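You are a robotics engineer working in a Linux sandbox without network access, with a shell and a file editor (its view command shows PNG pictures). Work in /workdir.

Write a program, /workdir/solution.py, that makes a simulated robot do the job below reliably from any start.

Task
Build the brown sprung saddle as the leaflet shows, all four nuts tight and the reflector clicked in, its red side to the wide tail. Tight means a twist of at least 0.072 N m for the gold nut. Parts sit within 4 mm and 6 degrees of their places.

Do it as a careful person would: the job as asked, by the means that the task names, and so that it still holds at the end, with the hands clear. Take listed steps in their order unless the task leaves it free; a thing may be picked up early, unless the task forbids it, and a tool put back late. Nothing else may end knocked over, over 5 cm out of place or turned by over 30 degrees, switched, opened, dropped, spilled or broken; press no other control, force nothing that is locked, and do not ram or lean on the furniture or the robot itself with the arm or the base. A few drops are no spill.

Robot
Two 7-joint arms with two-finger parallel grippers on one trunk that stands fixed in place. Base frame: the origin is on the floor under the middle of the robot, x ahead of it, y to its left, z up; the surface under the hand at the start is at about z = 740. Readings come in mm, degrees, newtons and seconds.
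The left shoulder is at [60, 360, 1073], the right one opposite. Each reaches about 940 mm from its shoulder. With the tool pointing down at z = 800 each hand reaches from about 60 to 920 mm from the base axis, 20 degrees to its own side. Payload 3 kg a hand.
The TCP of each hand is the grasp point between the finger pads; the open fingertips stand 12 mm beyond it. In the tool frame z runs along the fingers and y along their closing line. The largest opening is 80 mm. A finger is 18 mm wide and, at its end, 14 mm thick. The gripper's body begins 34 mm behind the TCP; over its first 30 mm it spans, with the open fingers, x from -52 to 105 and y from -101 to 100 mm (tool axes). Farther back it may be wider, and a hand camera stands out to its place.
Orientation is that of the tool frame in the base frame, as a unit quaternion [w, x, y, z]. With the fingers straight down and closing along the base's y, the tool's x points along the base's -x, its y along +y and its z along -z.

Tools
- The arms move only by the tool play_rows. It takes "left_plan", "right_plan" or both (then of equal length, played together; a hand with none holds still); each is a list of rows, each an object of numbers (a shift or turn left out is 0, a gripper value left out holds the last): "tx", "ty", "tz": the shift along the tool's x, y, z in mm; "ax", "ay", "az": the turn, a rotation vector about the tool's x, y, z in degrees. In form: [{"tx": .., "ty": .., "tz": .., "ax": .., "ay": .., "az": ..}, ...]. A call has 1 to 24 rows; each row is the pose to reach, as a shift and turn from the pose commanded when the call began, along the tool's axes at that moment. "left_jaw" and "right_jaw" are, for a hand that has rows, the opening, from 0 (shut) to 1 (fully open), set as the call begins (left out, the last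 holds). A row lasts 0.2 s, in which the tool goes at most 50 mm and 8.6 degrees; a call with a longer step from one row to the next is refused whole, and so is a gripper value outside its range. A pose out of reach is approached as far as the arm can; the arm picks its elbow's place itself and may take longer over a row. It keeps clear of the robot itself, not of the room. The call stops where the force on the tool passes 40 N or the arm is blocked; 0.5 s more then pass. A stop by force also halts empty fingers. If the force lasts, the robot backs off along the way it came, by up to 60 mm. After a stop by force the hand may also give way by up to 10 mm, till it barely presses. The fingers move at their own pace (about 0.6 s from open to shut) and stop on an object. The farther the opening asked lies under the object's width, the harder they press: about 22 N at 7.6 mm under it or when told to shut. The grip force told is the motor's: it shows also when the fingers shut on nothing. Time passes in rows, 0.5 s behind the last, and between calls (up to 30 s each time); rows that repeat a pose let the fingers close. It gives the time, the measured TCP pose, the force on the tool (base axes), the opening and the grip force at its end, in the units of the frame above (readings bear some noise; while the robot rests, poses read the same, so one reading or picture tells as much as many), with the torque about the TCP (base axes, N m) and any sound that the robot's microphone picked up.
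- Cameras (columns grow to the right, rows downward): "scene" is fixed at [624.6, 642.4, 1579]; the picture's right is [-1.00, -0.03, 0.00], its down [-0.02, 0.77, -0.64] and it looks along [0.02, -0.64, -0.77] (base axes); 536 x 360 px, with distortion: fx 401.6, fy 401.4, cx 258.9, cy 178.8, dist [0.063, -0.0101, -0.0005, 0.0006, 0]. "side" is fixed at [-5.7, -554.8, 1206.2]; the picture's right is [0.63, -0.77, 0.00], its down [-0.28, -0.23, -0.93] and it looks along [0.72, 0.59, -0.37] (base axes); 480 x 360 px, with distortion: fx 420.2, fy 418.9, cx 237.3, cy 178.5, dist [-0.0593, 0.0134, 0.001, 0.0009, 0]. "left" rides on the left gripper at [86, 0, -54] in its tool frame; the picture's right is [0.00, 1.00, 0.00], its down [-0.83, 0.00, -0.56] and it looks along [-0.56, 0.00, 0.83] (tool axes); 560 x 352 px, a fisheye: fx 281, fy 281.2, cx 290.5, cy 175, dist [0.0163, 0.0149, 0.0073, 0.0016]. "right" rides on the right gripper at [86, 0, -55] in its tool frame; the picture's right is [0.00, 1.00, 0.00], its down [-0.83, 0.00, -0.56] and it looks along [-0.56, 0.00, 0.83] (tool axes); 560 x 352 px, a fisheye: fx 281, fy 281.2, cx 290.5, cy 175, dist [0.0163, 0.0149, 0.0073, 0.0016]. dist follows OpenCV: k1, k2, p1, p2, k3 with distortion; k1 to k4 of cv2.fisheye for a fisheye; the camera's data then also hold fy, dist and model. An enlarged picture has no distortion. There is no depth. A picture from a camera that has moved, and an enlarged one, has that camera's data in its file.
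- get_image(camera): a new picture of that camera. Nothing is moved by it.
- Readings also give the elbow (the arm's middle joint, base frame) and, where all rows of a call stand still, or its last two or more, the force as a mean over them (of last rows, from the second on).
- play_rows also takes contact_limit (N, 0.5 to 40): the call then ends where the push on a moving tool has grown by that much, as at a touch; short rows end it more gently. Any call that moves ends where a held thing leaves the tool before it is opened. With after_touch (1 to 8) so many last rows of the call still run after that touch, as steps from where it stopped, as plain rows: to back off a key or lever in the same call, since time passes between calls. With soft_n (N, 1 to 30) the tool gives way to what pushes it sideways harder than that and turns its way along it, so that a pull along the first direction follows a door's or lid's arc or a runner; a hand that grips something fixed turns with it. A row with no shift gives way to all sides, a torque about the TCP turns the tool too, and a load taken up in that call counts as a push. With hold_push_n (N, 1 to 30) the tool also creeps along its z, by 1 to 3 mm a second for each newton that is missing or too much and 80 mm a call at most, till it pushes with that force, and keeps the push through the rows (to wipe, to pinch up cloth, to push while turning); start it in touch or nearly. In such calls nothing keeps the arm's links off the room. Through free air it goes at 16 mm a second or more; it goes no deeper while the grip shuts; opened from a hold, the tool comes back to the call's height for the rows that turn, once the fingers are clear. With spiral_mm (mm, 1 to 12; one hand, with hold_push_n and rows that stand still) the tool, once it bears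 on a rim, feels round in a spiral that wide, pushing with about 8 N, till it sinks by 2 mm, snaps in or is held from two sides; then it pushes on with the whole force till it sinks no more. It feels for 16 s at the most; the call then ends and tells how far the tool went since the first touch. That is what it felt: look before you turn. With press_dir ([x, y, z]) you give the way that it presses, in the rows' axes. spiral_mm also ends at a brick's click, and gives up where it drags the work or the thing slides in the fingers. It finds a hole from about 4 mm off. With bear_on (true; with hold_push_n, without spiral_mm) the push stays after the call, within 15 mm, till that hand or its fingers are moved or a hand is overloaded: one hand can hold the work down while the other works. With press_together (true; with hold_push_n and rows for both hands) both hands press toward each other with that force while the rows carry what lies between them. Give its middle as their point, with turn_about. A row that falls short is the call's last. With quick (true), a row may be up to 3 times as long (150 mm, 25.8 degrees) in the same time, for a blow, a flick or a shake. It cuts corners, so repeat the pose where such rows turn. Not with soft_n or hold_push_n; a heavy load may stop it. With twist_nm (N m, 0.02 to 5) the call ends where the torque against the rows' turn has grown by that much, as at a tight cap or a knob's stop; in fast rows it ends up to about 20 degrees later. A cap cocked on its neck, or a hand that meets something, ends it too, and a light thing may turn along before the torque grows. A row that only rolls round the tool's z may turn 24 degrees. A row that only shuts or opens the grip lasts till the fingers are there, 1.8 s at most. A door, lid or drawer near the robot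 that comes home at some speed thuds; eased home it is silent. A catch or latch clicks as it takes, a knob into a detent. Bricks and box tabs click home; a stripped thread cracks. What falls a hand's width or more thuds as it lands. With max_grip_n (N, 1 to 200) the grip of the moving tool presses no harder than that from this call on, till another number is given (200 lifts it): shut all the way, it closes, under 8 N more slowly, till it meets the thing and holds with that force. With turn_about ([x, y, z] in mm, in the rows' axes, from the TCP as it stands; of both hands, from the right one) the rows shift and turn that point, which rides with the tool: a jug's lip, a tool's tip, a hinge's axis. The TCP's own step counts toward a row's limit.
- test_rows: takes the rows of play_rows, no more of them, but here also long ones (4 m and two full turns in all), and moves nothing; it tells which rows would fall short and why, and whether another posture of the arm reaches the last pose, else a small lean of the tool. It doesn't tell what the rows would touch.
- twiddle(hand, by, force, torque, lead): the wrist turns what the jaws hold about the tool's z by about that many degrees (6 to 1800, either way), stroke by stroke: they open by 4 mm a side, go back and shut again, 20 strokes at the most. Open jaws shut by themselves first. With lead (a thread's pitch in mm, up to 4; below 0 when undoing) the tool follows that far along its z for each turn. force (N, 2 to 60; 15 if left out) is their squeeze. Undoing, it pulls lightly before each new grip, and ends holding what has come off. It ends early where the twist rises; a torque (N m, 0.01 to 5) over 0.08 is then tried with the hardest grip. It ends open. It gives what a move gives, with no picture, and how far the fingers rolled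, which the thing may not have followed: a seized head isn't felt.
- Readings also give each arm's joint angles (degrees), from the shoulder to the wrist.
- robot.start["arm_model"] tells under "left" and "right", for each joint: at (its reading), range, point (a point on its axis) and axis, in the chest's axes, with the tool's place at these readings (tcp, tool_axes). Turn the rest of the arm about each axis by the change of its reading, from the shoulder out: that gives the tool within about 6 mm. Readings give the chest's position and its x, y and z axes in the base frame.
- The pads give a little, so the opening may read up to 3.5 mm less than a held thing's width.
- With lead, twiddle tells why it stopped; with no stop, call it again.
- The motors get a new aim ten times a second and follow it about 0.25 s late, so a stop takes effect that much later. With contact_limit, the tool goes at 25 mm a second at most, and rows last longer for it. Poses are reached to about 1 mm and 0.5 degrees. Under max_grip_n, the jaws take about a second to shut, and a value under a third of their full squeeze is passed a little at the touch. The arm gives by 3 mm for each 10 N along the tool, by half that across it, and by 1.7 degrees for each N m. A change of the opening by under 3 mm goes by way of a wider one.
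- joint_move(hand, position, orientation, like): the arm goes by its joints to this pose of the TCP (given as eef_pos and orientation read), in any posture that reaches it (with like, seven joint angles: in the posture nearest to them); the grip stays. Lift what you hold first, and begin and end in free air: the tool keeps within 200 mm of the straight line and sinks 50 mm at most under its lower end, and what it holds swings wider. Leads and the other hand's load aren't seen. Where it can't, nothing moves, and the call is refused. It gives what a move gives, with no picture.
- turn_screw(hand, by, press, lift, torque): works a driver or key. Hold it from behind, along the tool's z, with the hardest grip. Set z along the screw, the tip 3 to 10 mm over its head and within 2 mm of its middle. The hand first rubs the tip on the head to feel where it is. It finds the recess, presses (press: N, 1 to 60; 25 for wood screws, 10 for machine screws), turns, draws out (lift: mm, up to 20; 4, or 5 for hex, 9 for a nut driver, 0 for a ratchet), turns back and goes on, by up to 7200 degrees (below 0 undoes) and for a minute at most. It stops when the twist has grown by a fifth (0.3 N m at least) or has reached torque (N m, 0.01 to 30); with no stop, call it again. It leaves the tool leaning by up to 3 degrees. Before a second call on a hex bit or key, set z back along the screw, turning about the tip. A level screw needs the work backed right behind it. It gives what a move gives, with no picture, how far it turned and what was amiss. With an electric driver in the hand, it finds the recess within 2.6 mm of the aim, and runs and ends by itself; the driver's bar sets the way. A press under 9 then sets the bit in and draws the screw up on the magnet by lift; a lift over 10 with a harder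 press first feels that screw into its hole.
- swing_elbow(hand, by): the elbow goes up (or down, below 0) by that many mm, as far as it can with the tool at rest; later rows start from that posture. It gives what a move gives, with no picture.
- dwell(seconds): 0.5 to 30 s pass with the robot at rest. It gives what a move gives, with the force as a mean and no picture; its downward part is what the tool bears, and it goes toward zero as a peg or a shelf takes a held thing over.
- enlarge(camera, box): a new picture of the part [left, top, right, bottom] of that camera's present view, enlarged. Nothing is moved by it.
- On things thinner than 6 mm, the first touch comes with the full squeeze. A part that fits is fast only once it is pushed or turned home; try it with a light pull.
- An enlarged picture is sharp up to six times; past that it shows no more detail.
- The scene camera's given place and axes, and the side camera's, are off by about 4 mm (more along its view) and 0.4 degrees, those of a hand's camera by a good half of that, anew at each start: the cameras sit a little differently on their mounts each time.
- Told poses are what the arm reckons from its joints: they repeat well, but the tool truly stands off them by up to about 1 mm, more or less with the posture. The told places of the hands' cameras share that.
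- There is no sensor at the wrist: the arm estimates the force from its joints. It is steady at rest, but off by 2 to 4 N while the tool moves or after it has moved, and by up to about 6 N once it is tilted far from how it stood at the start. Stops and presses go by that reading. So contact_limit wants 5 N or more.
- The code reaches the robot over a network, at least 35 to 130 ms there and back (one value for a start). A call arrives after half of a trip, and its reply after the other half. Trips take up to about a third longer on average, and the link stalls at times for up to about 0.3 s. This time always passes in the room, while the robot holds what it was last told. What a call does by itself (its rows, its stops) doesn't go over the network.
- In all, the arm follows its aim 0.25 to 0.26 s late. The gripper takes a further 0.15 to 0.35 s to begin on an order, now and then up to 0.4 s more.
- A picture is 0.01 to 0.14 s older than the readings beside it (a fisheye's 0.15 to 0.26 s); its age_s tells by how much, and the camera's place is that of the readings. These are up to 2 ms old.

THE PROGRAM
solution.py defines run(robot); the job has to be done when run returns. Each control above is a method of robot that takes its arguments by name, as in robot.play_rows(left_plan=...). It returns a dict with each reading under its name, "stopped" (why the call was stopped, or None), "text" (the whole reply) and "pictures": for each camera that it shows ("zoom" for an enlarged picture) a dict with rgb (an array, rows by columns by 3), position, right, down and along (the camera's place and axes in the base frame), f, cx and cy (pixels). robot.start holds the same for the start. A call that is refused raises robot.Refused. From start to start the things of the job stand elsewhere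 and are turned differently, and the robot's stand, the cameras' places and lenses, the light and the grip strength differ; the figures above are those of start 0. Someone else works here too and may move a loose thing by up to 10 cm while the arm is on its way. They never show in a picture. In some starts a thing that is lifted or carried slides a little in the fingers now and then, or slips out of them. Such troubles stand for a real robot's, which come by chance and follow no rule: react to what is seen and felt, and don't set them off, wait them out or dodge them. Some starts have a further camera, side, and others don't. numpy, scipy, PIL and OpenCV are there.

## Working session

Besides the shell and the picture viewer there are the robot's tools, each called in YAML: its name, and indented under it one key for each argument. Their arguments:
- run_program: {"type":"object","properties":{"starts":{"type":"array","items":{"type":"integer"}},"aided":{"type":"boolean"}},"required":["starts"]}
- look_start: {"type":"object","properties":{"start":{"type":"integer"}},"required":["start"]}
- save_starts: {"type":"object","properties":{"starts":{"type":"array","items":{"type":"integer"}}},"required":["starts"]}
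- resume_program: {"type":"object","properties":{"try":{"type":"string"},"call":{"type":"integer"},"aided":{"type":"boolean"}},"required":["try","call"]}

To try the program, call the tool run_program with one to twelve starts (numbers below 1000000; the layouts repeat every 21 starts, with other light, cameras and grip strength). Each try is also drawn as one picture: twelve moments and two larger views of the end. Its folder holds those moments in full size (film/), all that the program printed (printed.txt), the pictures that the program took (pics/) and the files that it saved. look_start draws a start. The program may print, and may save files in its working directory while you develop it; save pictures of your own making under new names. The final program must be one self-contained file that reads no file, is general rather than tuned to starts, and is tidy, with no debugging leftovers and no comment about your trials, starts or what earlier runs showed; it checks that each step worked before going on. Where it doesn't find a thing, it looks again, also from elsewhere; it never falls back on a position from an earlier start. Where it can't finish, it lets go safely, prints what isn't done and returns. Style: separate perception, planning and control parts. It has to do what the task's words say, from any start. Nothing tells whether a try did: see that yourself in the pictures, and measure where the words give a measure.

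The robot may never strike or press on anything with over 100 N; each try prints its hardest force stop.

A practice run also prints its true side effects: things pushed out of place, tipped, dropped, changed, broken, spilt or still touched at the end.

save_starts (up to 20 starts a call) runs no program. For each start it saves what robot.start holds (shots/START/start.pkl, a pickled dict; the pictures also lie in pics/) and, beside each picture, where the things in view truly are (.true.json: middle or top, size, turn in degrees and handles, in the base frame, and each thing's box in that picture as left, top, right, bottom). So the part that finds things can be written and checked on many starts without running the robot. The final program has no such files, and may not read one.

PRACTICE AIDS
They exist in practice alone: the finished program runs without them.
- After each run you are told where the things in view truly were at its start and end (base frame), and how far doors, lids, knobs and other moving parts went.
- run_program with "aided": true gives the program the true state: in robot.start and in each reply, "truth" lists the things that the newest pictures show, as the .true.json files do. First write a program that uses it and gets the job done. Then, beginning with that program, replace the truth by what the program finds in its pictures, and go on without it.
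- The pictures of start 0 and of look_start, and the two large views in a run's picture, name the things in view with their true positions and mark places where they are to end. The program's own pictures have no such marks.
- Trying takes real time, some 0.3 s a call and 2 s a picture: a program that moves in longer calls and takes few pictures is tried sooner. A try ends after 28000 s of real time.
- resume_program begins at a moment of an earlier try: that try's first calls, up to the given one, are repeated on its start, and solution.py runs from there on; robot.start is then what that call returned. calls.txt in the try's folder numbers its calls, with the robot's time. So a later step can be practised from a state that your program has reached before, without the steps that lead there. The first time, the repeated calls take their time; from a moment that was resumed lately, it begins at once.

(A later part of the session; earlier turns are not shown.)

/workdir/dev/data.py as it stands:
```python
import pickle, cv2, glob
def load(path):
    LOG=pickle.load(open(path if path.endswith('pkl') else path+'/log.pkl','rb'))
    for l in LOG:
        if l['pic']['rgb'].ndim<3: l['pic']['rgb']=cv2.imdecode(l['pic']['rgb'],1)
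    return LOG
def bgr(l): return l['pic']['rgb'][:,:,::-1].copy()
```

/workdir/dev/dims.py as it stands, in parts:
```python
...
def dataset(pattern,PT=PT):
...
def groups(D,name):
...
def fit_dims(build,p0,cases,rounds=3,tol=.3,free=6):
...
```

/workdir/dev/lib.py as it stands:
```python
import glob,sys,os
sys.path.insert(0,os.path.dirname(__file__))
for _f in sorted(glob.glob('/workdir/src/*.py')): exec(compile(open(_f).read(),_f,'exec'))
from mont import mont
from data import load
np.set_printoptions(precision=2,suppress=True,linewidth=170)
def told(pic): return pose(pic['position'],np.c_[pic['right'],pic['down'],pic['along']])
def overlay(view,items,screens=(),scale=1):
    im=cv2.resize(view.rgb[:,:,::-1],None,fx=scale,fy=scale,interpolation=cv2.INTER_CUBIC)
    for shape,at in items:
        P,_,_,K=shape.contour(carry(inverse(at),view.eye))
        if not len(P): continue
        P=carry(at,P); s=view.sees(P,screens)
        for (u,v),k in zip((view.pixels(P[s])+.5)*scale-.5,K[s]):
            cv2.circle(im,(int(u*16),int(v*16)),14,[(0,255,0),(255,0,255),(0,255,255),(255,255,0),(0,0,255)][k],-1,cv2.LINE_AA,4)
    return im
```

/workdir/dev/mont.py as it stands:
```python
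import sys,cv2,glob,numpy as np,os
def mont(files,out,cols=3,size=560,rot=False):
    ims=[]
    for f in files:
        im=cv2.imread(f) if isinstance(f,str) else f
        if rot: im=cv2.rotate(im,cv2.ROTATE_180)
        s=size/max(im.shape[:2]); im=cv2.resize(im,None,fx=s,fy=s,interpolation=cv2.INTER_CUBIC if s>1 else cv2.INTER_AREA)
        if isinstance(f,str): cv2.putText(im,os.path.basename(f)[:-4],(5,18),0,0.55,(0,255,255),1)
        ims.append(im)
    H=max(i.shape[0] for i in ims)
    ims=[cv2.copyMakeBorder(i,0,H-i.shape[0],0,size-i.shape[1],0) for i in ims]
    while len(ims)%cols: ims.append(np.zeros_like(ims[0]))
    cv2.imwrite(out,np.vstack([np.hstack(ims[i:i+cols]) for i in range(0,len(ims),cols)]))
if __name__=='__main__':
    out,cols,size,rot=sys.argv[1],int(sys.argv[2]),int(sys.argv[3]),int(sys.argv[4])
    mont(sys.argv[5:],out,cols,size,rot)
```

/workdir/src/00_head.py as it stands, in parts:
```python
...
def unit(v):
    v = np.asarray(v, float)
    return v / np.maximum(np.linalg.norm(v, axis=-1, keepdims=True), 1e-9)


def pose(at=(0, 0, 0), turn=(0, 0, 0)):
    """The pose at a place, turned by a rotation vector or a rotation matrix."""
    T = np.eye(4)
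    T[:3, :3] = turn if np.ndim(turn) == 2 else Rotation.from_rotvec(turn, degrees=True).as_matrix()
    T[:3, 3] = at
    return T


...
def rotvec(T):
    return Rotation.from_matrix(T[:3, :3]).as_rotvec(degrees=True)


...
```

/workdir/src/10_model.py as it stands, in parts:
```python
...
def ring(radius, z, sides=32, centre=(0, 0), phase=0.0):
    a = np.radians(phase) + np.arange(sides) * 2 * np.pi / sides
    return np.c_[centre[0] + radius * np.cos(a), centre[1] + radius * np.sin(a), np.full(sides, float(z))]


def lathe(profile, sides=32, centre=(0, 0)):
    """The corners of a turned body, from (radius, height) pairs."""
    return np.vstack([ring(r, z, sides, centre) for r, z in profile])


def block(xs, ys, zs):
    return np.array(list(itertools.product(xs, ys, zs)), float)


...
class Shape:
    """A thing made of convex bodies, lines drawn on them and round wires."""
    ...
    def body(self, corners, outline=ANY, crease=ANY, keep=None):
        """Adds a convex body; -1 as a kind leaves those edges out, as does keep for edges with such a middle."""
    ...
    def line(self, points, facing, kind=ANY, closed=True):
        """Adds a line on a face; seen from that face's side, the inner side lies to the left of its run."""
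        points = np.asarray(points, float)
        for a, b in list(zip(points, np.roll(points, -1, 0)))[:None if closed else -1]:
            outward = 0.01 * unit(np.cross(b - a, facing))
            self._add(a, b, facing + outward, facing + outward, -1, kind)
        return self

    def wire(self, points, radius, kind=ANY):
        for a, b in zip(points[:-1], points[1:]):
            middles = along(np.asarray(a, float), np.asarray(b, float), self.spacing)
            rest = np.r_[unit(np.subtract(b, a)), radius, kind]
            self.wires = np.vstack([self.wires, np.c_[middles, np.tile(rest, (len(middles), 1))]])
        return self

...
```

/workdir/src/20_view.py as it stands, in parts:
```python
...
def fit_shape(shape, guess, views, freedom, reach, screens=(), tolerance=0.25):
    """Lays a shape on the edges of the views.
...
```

View /workdir/runs/006_start5/film.png

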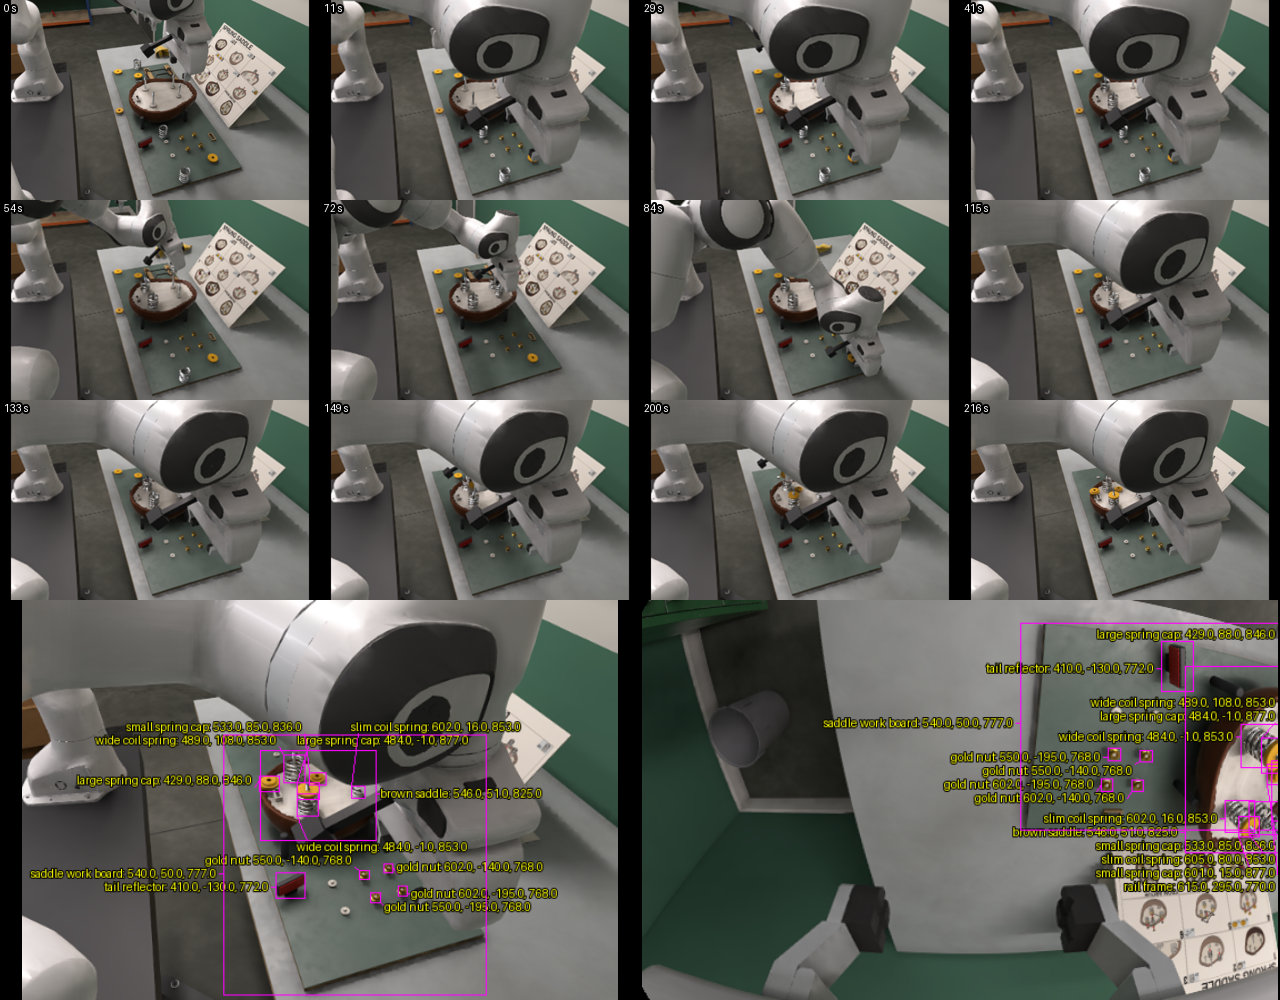

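```bash
cd /workdir && python3 - <<'E'
import sys; sys.path.insert(0,'dev')
from lib import *
from data import bgr
L=load('runs/007_start1')+load('runs/007_start2')+load('runs/007_start15')
from collections import Counter
print(Counter(l['tag'].split('#')[0] for l in L))
mont([bgr(l) for l in L if l['tag'].startswith('saddle')][:6],'view/a.png',3,560)
mont([bgr(l) for l in L if l['tag'].startswith(('tail','rail'))][:9],'view/b.png',3,520)
mont([bgr(l) for l in L if 'coil' in l['tag']][::2],'view/c.png',4,400)
E
```

```text
Counter({'wide coil spring': 12, 'large spring cap': 12, 'slim coil spring': 12, 'small spring cap': 12, 'gold nut': 12, 'surveyA': 6, 'surveyAz': 6, 'fingers': 6, 'surveyB': 6, 'surveyBz': 6, 'shut': 6, 'fingerL': 6, 'fingerR': 6, 'surveyC': 6, 'saddle0': 6, 'saddle1': 6, 'saddle2': 6, 'surveyD': 6, 'rail frame': 6, 'tail reflector': 6})
```

View /workdir/view/a.png

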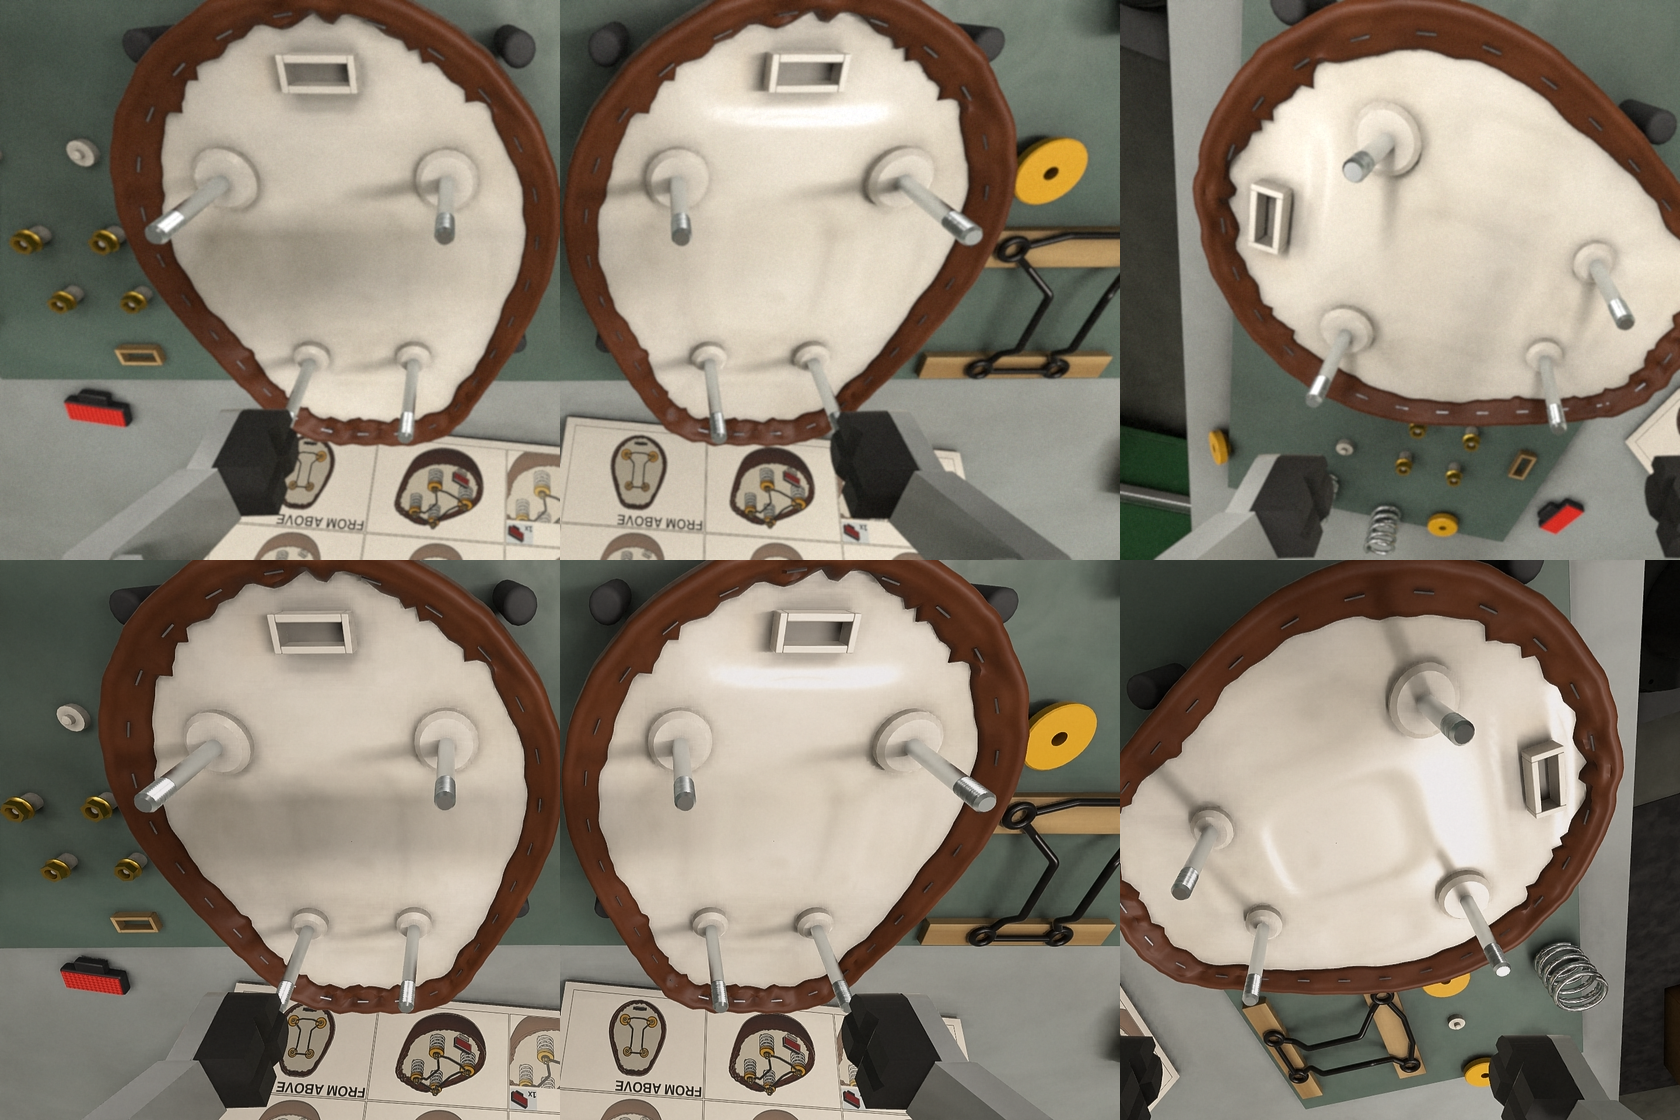

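View /workdir/view/b.png

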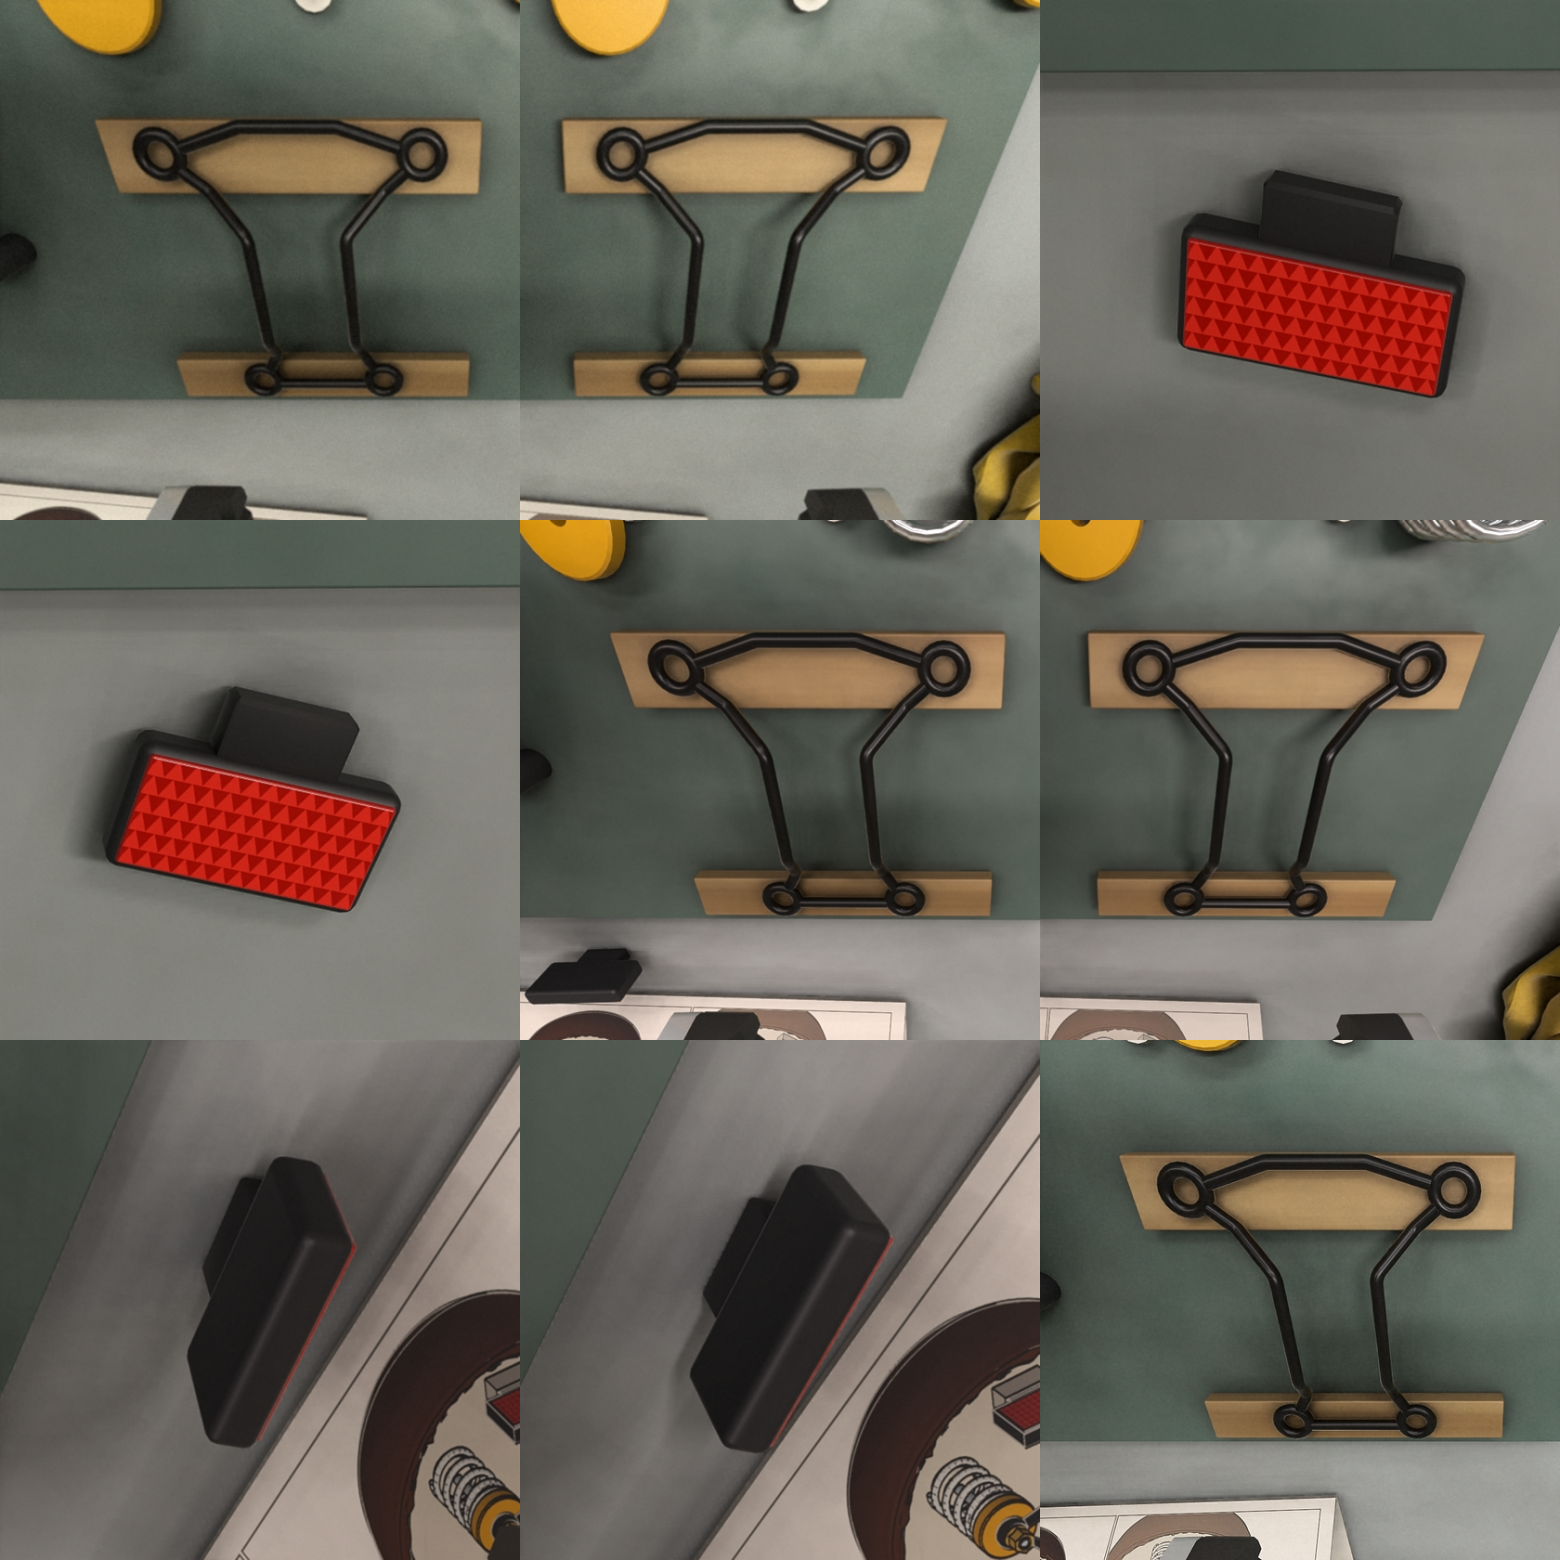

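View /workdir/view/c.png

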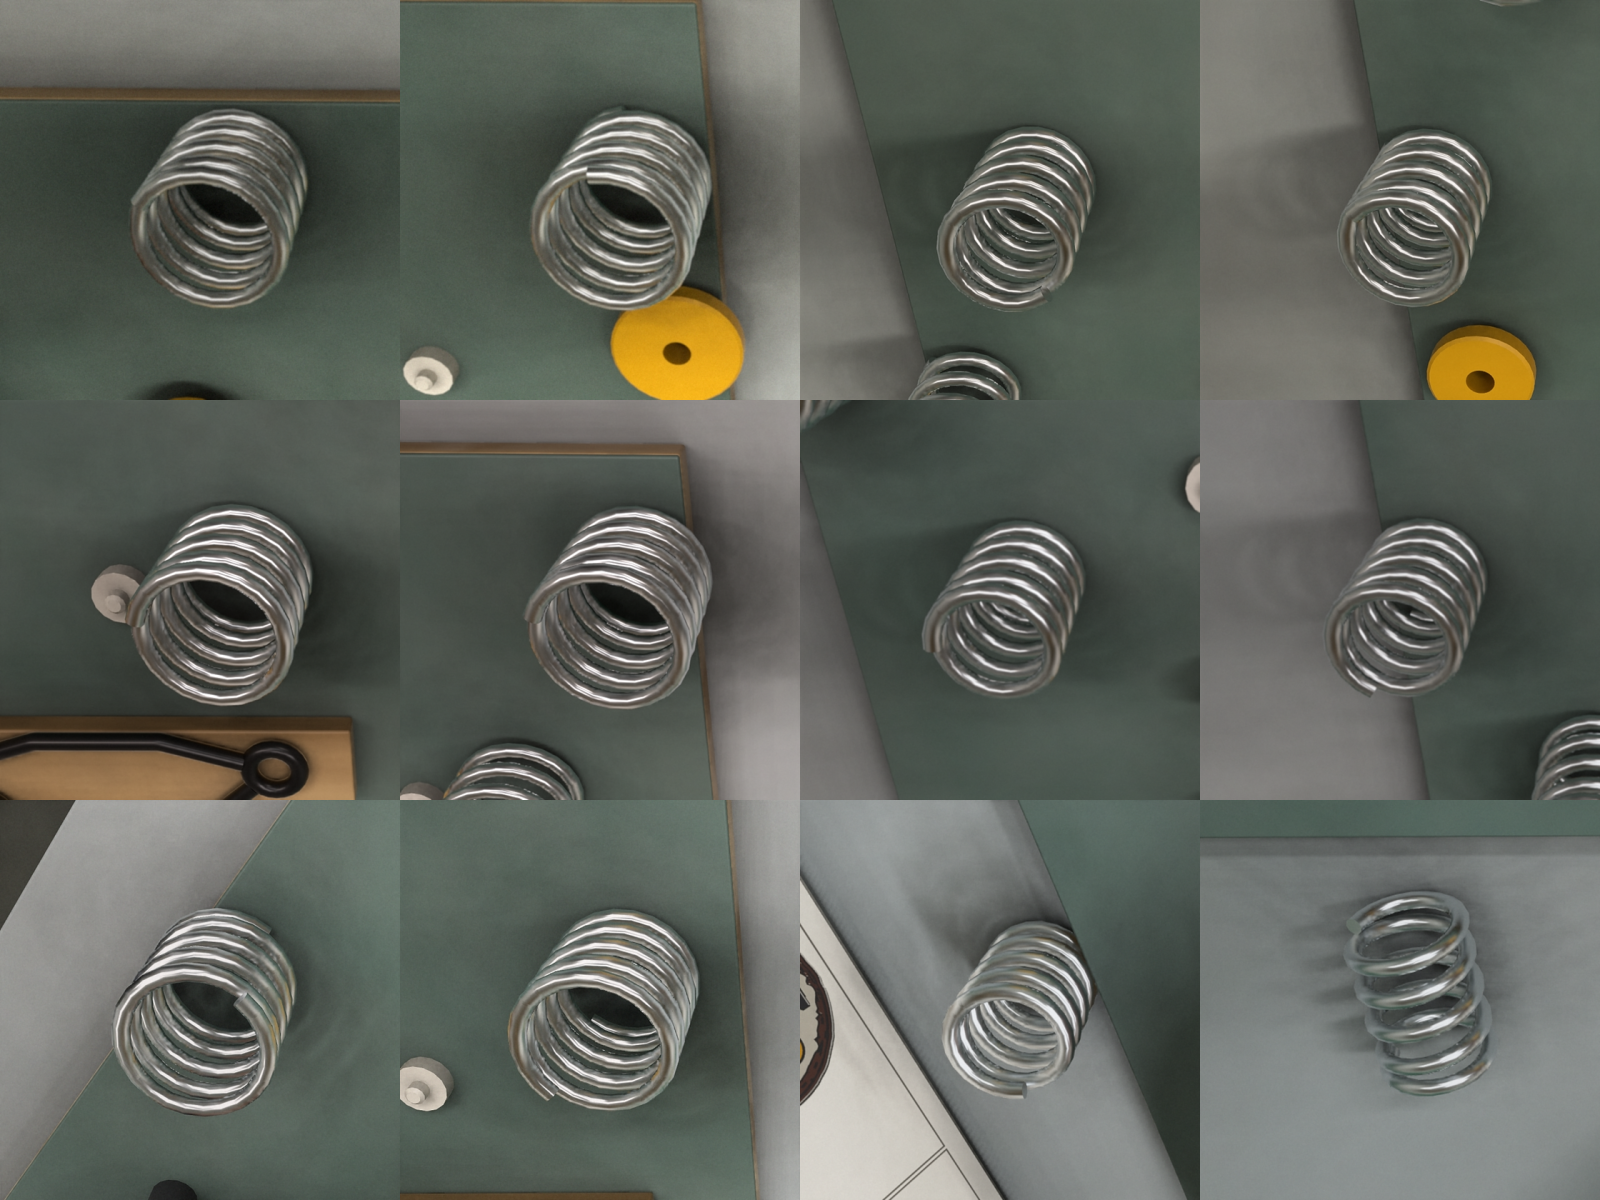

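```bash
cd /workdir && cat > dev/tri.py <<'E'
import sys; sys.path.insert(0,'dev')
from dims import *
def ray(v,uv):
    d=np.r_[(np.array(uv,float)-v.centre)/v.f,1]; return unit(v.frame[:3,:3]@d)
def tri(vs,uvs):
    A=np.zeros((3,3)); b=np.zeros(3)
    for v,uv in zip(vs,uvs):
        d=ray(v,uv); P=np.eye(3)-np.outer(d,d); A+=P; b+=P@v.eye
    return np.linalg.solve(A,b)
def hitz(v,uv,z):
    d=ray(v,uv); return v.eye+d*(z-v.eye[2])/d[2]
E
python3 - <<'E'
import sys; sys.path.insert(0,'dev')
from tri import *
D=dataset('runs/007_start1')
S=[l for l in D if l['tag'].startswith('saddle')]
print([t for t in S[0]['truth'] if 'saddle' in t['name']])
V=[S[3]['view'],S[4]['view']]
c=np.array([640,-100,0])
for n,a,b in (('sock',(268,51),(213,51)),('sock',(352,51),(297,51)),('sock',(357,85),(292,85)),('sock',(277,85),(212,85)),('rear',(146,241),(125,239)),('rear',(444,241),(427,240)),('nose',(408,446),(161,446))):
    print(n,tri(V,[a,b])-c)
R=[l for l in D if l['tag'].startswith('rail')]
print([t for t in R[0]['truth'] if 'rail' in t['name']])
V=[l['view'] for l in R]; s=560/520; c=np.array([715,145,0])
for n,a,b in (('eye',(160,153),(101,153)),('eye',(422,153),(362,153)),('eye',(262,380),(138,380)),('eye',(384,380),(260,380)),('bend',(236,127),(185,127)),('bend',(338,127),(288,127)),
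   ('b1',(212,193),(146,193)),('b2',(249,243),(178,243)),('b3',(269,346),(169,346)),('b4',(277,353),(158,354)),('b1',(379,193),(313,193)),('b2',(346,243),(276,243)),('b3',(356,346),(251,346))):
    print(n,tri(V,[np.array(a)*s,np.array(b)*s])-c)
R=[l for l in D if l['tag'].startswith('tail')]
print([t for t in R[0]['truth'] if 'tail' in t['name']])
V=[l['view'] for l in R]; 
P={}
for n,a,b in (('r0',(149,240),(154,237)),('r1',(411,294),(396,289)),('r2',(393,396),(348,391)),('r3',(145,348),(115,342)),('t0',(224,183),(235,177)),('t1',(361,208),(359,207)),('t2',(221,224),(215,232)),('t3',(352,264),(336,262))):
    P[n]=tri(V,[np.array(a)*s,np.array(b)*s]); print(n,P[n])
d=lambda a,b:np.linalg.norm(P[a]-P[b]).round(1)
print(d('r0','r1'),d('r2','r3'),d('r0','r3'),d('r1','r2'),d('t0','t1'),d('t0','t2'))
E
```

```text
runs/007_start1 left [ 0.81 -0.9  -3.88] [-0.07  0.11  0.01]
runs/007_start1 right [-0.32 -1.4   2.47] [ 0.05  0.08 -0.09]
[{'name': 'brown saddle', 'centre': [640.0, -100.0, 825.0], 'size': [229.0, 286.0, 145.0], 'yaw': -90.0, 'tilt': 0, 'foot_top_z': [752.0, 897.0]}, {'name': 'saddle work board', 'centre': [640.0, -100.0, 777.0], 'size': [720.0, 320.0, 74.0], 'yaw': -90.0, 'tilt': 0, 'foot_top_z': [740.0, 814.0]}]
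sock [-114.75  -16.63  832.95]
sock [-114.76   18.05  832.87]
sock [-102.11   18.72  833.92]
sock [-102.1   -15.43  833.99]
rear [-59.47 -53.61 894.97]
rear [-60.25  56.09 896.9 ]
nose [294.55   7.08 714.94]
[{'name': 'rail frame', 'centre': [715.0, 145.0, 770.0], 'size': [133.0, 145.0, 22.0], 'yaw': -90.0, 'tilt': 0, 'foot_top_z': [759.0, 781.0]}]
eye [-56.89 -55.94 761.83]
eye [-56.88  54.95 761.38]
eye [ 61.64 -34.08 763.84]
eye [ 61.58  33.24 763.87]
bend [-67.16 -21.47 762.2 ]
bend [-67.35  20.63 763.11]
b1 [-41.26 -36.27 765.77]
b2 [-21.7  -21.65 773.92]
b3 [ 30.94 -21.38 776.63]
b4 [ 45.93 -23.9  760.98]
b1 [-41.38  36.26 765.97]
b2 [-22.09  21.44 774.82]
b3 [ 33.76  21.06 772.26]
[{'name': 'tail reflector', 'centre': [843.0, -394.0, 745.0], 'size': [56.0, 11.0, 40.0], 'yaw': -103.0, 'tilt': 90, 'foot_top_z': [740.0, 751.0]}]
r0 [ 830.53 -415.73  755.95]
r1 [ 842.1  -366.69  754.64]
r2 [ 864.93 -372.06  754.75]
r3 [ 853.76 -421.32  754.73]
t0 [ 820.49 -400.78  751.95]
t1 [ 826.57 -375.66  750.2 ]
t2 [ 830.49 -403.11  750.77]
t3 [ 837.65 -378.38  751.02]
50.4 50.5 23.9 23.5 25.9 10.3
```

```bash
cd /workdir && cat > dev/dims2.py <<'E'
import sys; sys.path.insert(0,'dev')
from dims import *
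def saddle(xr,yr,xn,yn,rs,tip,ch,br,bn,bz,sx,ow,ol,iw,il,sz):
    S=Shape(1.5)
    for x,y,b in ((xr,yr,br),(xr,-yr,br),(xn,yn,bn),(xn,-yn,bn)):
        S.body(lathe([(rs,bz),(rs,tip-ch),(rs-ch,tip)],16,(x,y)),ANY,-1,keep=lambda m:m[2]>bz+1)
        S.body(lathe([(b,0),(b,bz)],24,(x,y)),ANY,ANY,keep=lambda m:m[2]>bz-.1)
    S.body(block((sx-ow,sx+ow),(-ol,ol),(-8,sz)),ANY,ANY,keep=lambda m:m[2]>sz-.1)
    S.line([(sx-iw,-il,sz),(sx+iw,-il,sz),(sx+iw,il,sz),(sx-iw,il,sz)],UP,DARK)
    return S
def rail(L,yr,yn,R,re,rw,bx,by,x1,y1,z1,x2,y2,z2,x3,x4,y4,z4):
    S=Shape(2.0)
    for s in (1,-1):
        for x,y in ((-L/2,yr),(L/2,yn)):
            p=ring(R,0,20,(x,s*y)); S.wire(np.vstack([p,p[:1]]),re,DARK)
        a=np.array([-L/2,yr,0]); b=np.array([bx,by,0]); c=np.array([x1,y1,z1]); e=np.array([x4,y4,z4])
        m=np.array([1,s,1])
        S.wire(np.array([a+unit(b-a)*12,b,[bx,0,0]])*m,rw,DARK)
        S.wire(np.array([a+unit(c-a)*12,c,[x2,y2,z2],[x3,y2,z2],e])*m,rw,DARK)
    S.wire(np.array([[L/2,-yn+12,0],[L/2,yn-12,0]]),rw,DARK)
    return S
def rounded(hx,hy,z0,z1,r):
    d=unit([p for p in itertools.product((-1,0,1),repeat=3) if any(p)])
    return np.vstack([c+r*d for c in block((-hx+r,hx-r),(-hy+r,hy-r),(z0+r,z1-r))])
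def reflector(hy,hx,zb,r,ty,tx,ch,ry,r0,r1,rx):
    S=Shape(1.2).body(rounded(hx,hy,zb,20,r),DARK,-1)
    S.body(np.vstack([block((-tx,tx),(-ty,ty),(-20+ch,zb)),block((-tx+ch,tx-ch),(-ty+ch,ty-ch),(-20,))]),DARK,-1)
    S.line([(-rx,ry,r0),(-rx,-ry,r0),(-rx,-ry,r1),(-rx,ry,r1)],np.array([-1.,0,0]),RED)
    return S
def spring(R,r,turns,top):
    t=np.linspace(0,1,int(5*20)+1); a=2*np.pi*turns*t
    return Shape(2.5).wire(np.c_[R*np.cos(a),R*np.sin(a),top*(2*t-1)],r,ANY)
if __name__=='__main__':
    D=dataset('runs/007*'); ims=[]
    what=sys.argv[1]
    cases=[];TT=[]
    if what=='saddle':
        build,p0=saddle,[-60,55,58,33,4,67,1.2,15,10.5,8,-106,7,17.5,4,14,8]
        G={}
        for l in D:
            if l['tag'].startswith('saddle'): G.setdefault((l['run'],l['hand']),[]).append(l)
        for k,ls in G.items():
            t=[t for l in ls for t in l['truth'] if t['name']=='brown saddle'][0]; t=dict(t,centre=t['centre'][:2]+[830])
            V=[l['view'] for l in ls]; r=fit_shape(build(*p0),pose(t['centre']),V,[2,2,2,.3,.3,.5],5); cases.append((V,r.at)); TT.append(t)
    if what=='rail':
        build,p0=rail,[118,55,33,8.5,3,3,-70,21,-44,36,4,-24,21.5,15,30,44,24,2]
        for ls,t in groups(D,'rail'):
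            t=dict(t,centre=np.array(t['centre'])+[2,0,-8]); V=[l['view'] for l in ls]; r=fit_shape(build(*p0),pose(t['centre']),V,[2,2,2,.3,.3,.5],5); cases.append((V,r.at)); TT.append(t)
    if what=='refl':
        build,p0=reflector,[28,5,-8,2,13,3,1.2,25.5,-6,18,5.5]
        for ls,t in groups(D,'tail'):
            print(t); V=[l['view'] for l in ls]; rs=[]
            for k in range(4):
                g=pose(t['centre'],(0,0,t['yaw']+90*k))@pose(turn=(0,t['tilt'],0)); rs.append(fit_shape(build(*p0),g,V,[3,3,3,4,4,4],8))
            r=max(rs,key=lambda r:r.support); print([round(r.support,2) for r in rs]); cases.append((V,r.at)); TT.append(t)
    for rep in range(2):
        p,ats=fit_dims(build,p0,cases,3,tol=.9 if rep==0 else .4)
        cases=[(V,fit_shape(build(*p),a,V,[1,1,1,1,1,1],2).at) for (V,_),a in zip(cases,ats)]; p0=p
    for (V,a),t in zip(cases,TT):
        r=fit_shape(build(*p),a,V,[1,1,1,1,1,1],1.5)
        print(what,r.at[:3,3]-t['centre'],rotvec(r.at),round(r.support,2))
        ims.append(overlay(V[0],[(build(*p),r.at)],scale=1.5))
    mont(ims[:4],'view/%s.png'%what,2,840)
E
(python3 dev/dims2.py saddle | tail -12) & (python3 dev/dims2.py rail | tail -9; python3 dev/dims2.py refl | tail -15) ; wait
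```

```text
dims [117.99  54.79  32.93   8.38   2.86   2.74 -70.    20.32 -43.56  36.3    2.65 -25.44  21.42  13.48  30.48  43.83  24.27   1.8 ] rms 0.404
dims [117.79  54.76  32.83   8.26   2.73   2.63 -69.87  20.03 -43.19  36.55   1.96 -26.39  21.41  12.53  29.9   43.6   24.21   1.54] rms 0.341
dims [117.68  54.8   32.83   8.21   2.64   2.6  -69.8   19.91 -43.26  36.95   1.27 -26.67  21.43  12.06  29.31  43.37  23.99   1.12] rms 0.286
dims [117.71  54.76  32.88   8.2    2.62   2.6  -69.81  19.89 -43.41  37.09   1.07 -26.73  21.41  11.81  29.    43.22  24.03   0.94] rms 0.186
dims [117.73  54.74  32.9    8.2    2.61   2.6  -69.81  19.89 -43.5   37.18   0.96 -26.77  21.41  11.75  28.64  43.13  24.     0.82] rms 0.182
dims [117.76  54.73  32.9    8.2    2.6    2.6  -69.82  19.89 -43.55  37.22   0.93 -26.8   21.41  11.73  28.32  43.11  23.97   0.79] rms 0.18
rail [ 0.41 -0.53  1.14] [-0.23 -0.06  0.05] 0.57
rail [0.11 1.28 3.15] [0.28 0.12 0.14] 0.7
rail [-0.38  0.94  2.54] [ 0.14  0.42 -0.04] 0.77
{'name': 'tail reflector', 'centre': [843.0, -394.0, 745.0], 'size': [56.0, 11.0, 40.0], 'yaw': -103.0, 'tilt': 90, 'foot_top_z': [740.0, 751.0]}
[0.13, 0.43, 0.13, 0.2]
{'name': 'tail reflector', 'centre': [618.0, -333.0, 772.0], 'size': [56.0, 11.0, 40.0], 'yaw': -111.0, 'tilt': 0, 'foot_top_z': [752.0, 792.0]}
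[0.03, 0.55, 0.03, 0.57]
{'name': 'tail reflector', 'centre': [888.0, 31.0, 760.0], 'size': [56.0, 11.0, 40.0], 'yaw': 93.0, 'tilt': 0, 'foot_top_z': [740.0, 780.0]}
[0.04, 0.7, 0.03, 0.42]
dims [27.83  5.21 -8.25  2.57 12.67  3.6   0.73 25.68 -6.39 18.13  5.84] rms 0.304
dims [27.69  5.26 -8.02  2.43 12.52  3.71  0.46 25.69 -6.38 18.27  5.85] rms 0.224
dims [27.66  5.29 -7.93  2.4  12.47  3.75  0.39 25.71 -6.34 18.31  5.77] rms 0.237
dims [27.74  5.21 -7.91  2.5  12.55  3.42  0.19 25.72 -6.61 18.04  5.99] rms 0.129
dims [27.77  5.18 -7.91  2.55 12.6   3.26  0.06 25.72 -6.76 17.9   6.15] rms 0.116
dims [27.78  5.17 -7.9   2.55 12.63  3.18 -0.03 25.71 -6.82 17.83  6.25] rms 0.112
refl [-0.04  0.95  3.34] [ 10.23  91.26 -10.8 ] 0.58
refl [2.17 0.91 0.41] [  0.89  -0.13 158.46] 0.64
refl [ 0.58 -0.28 -1.48] [  -0.65   -1.15 -177.66] 0.85
dims [ -59.86   54.97   58.18   32.96    3.87   67.46    1.46   15.14   10.77    8.19 -106.33    7.17   17.8     4.13   14.95    7.29] rms 0.372
dims [ -59.77   54.97   58.29   32.96    3.83   67.71    1.69   15.22   10.95    8.31 -106.55    7.42   17.92    4.37   15.41    6.94] rms 0.349
dims [ -59.73   54.97   58.33   32.97    3.82   68.04    2.28   15.27   11.06    8.21 -106.64    7.54   17.97    4.46   15.48    6.73] rms 0.33
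dims [ -59.74   54.96   58.37   32.98    3.82   67.95    2.22   15.29   11.09    8.27 -106.66    7.53   18.01    4.49   15.41    6.74] rms 0.199
dims [ -59.74   54.96   58.4    32.99    3.82   67.93    2.24   15.31   11.11    8.29 -106.68    7.53   18.05    4.5    15.39    6.74] rms 0.198
dims [ -59.75   54.96   58.42   33.      3.82   67.9     2.25   15.32   11.12    8.31 -106.7     7.53   18.08    4.51   15.38    6.75] rms 0.197
saddle [-0.25 -0.03 -4.56] [0.04 0.06 0.11] 0.48
saddle [ 0.21  1.32 -4.01] [-0.1   0.16  0.22] 0.5
saddle [ 0.49 -0.25 -4.41] [ 0.11 -0.23 -0.04] 0.45
saddle [ 1.72  0.77 -2.34] [ 0.18 -0.18  0.1 ] 0.44
saddle [-0.12  0.75 -3.45] [-0.16  0.3   0.14] 0.49
saddle [-0.62 -0.37 -2.78] [-0.06  0.2   0.02] 0.46
```

View /workdir/view/saddle.png

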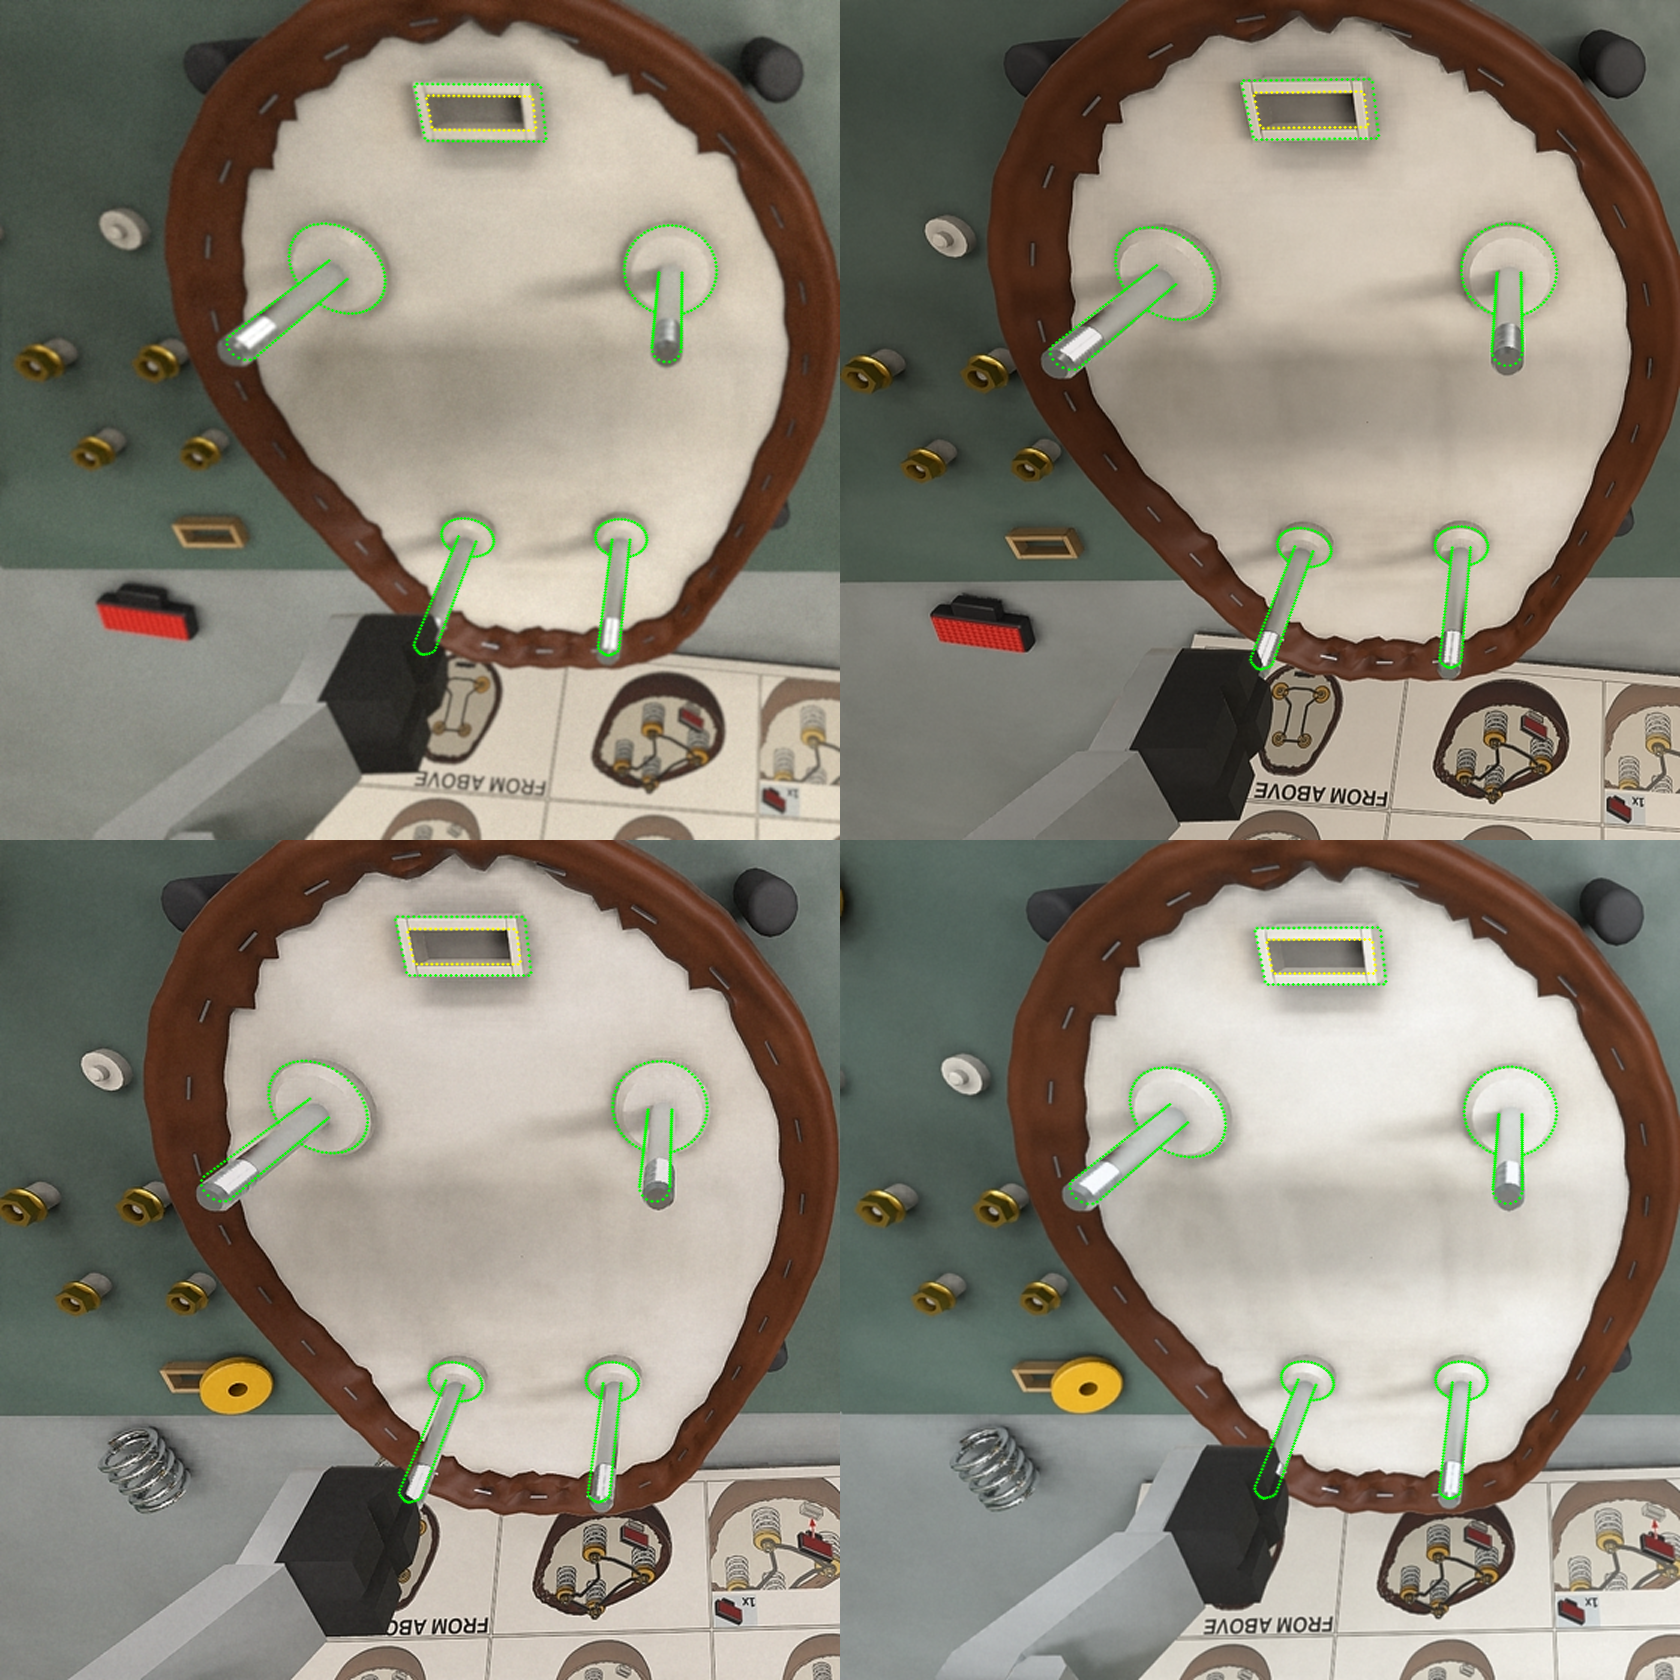

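```bash
cd /workdir && python3 dev/mont.py view/a.png 1 1500 0 view/rail.png && python3 - <<'E'
import cv2
a=cv2.imread('/workdir/view/rail.png')[:840]; b=cv2.imread('/workdir/view/refl.png')[:840]
cv2.imwrite('/workdir/view/a.png',cv2.resize(cv2.vconcat([a[120:720],b[120:720]]),None,fx=.9,fy=.9,interpolation=cv2.INTER_AREA))
E
```

```text
(no output)
```

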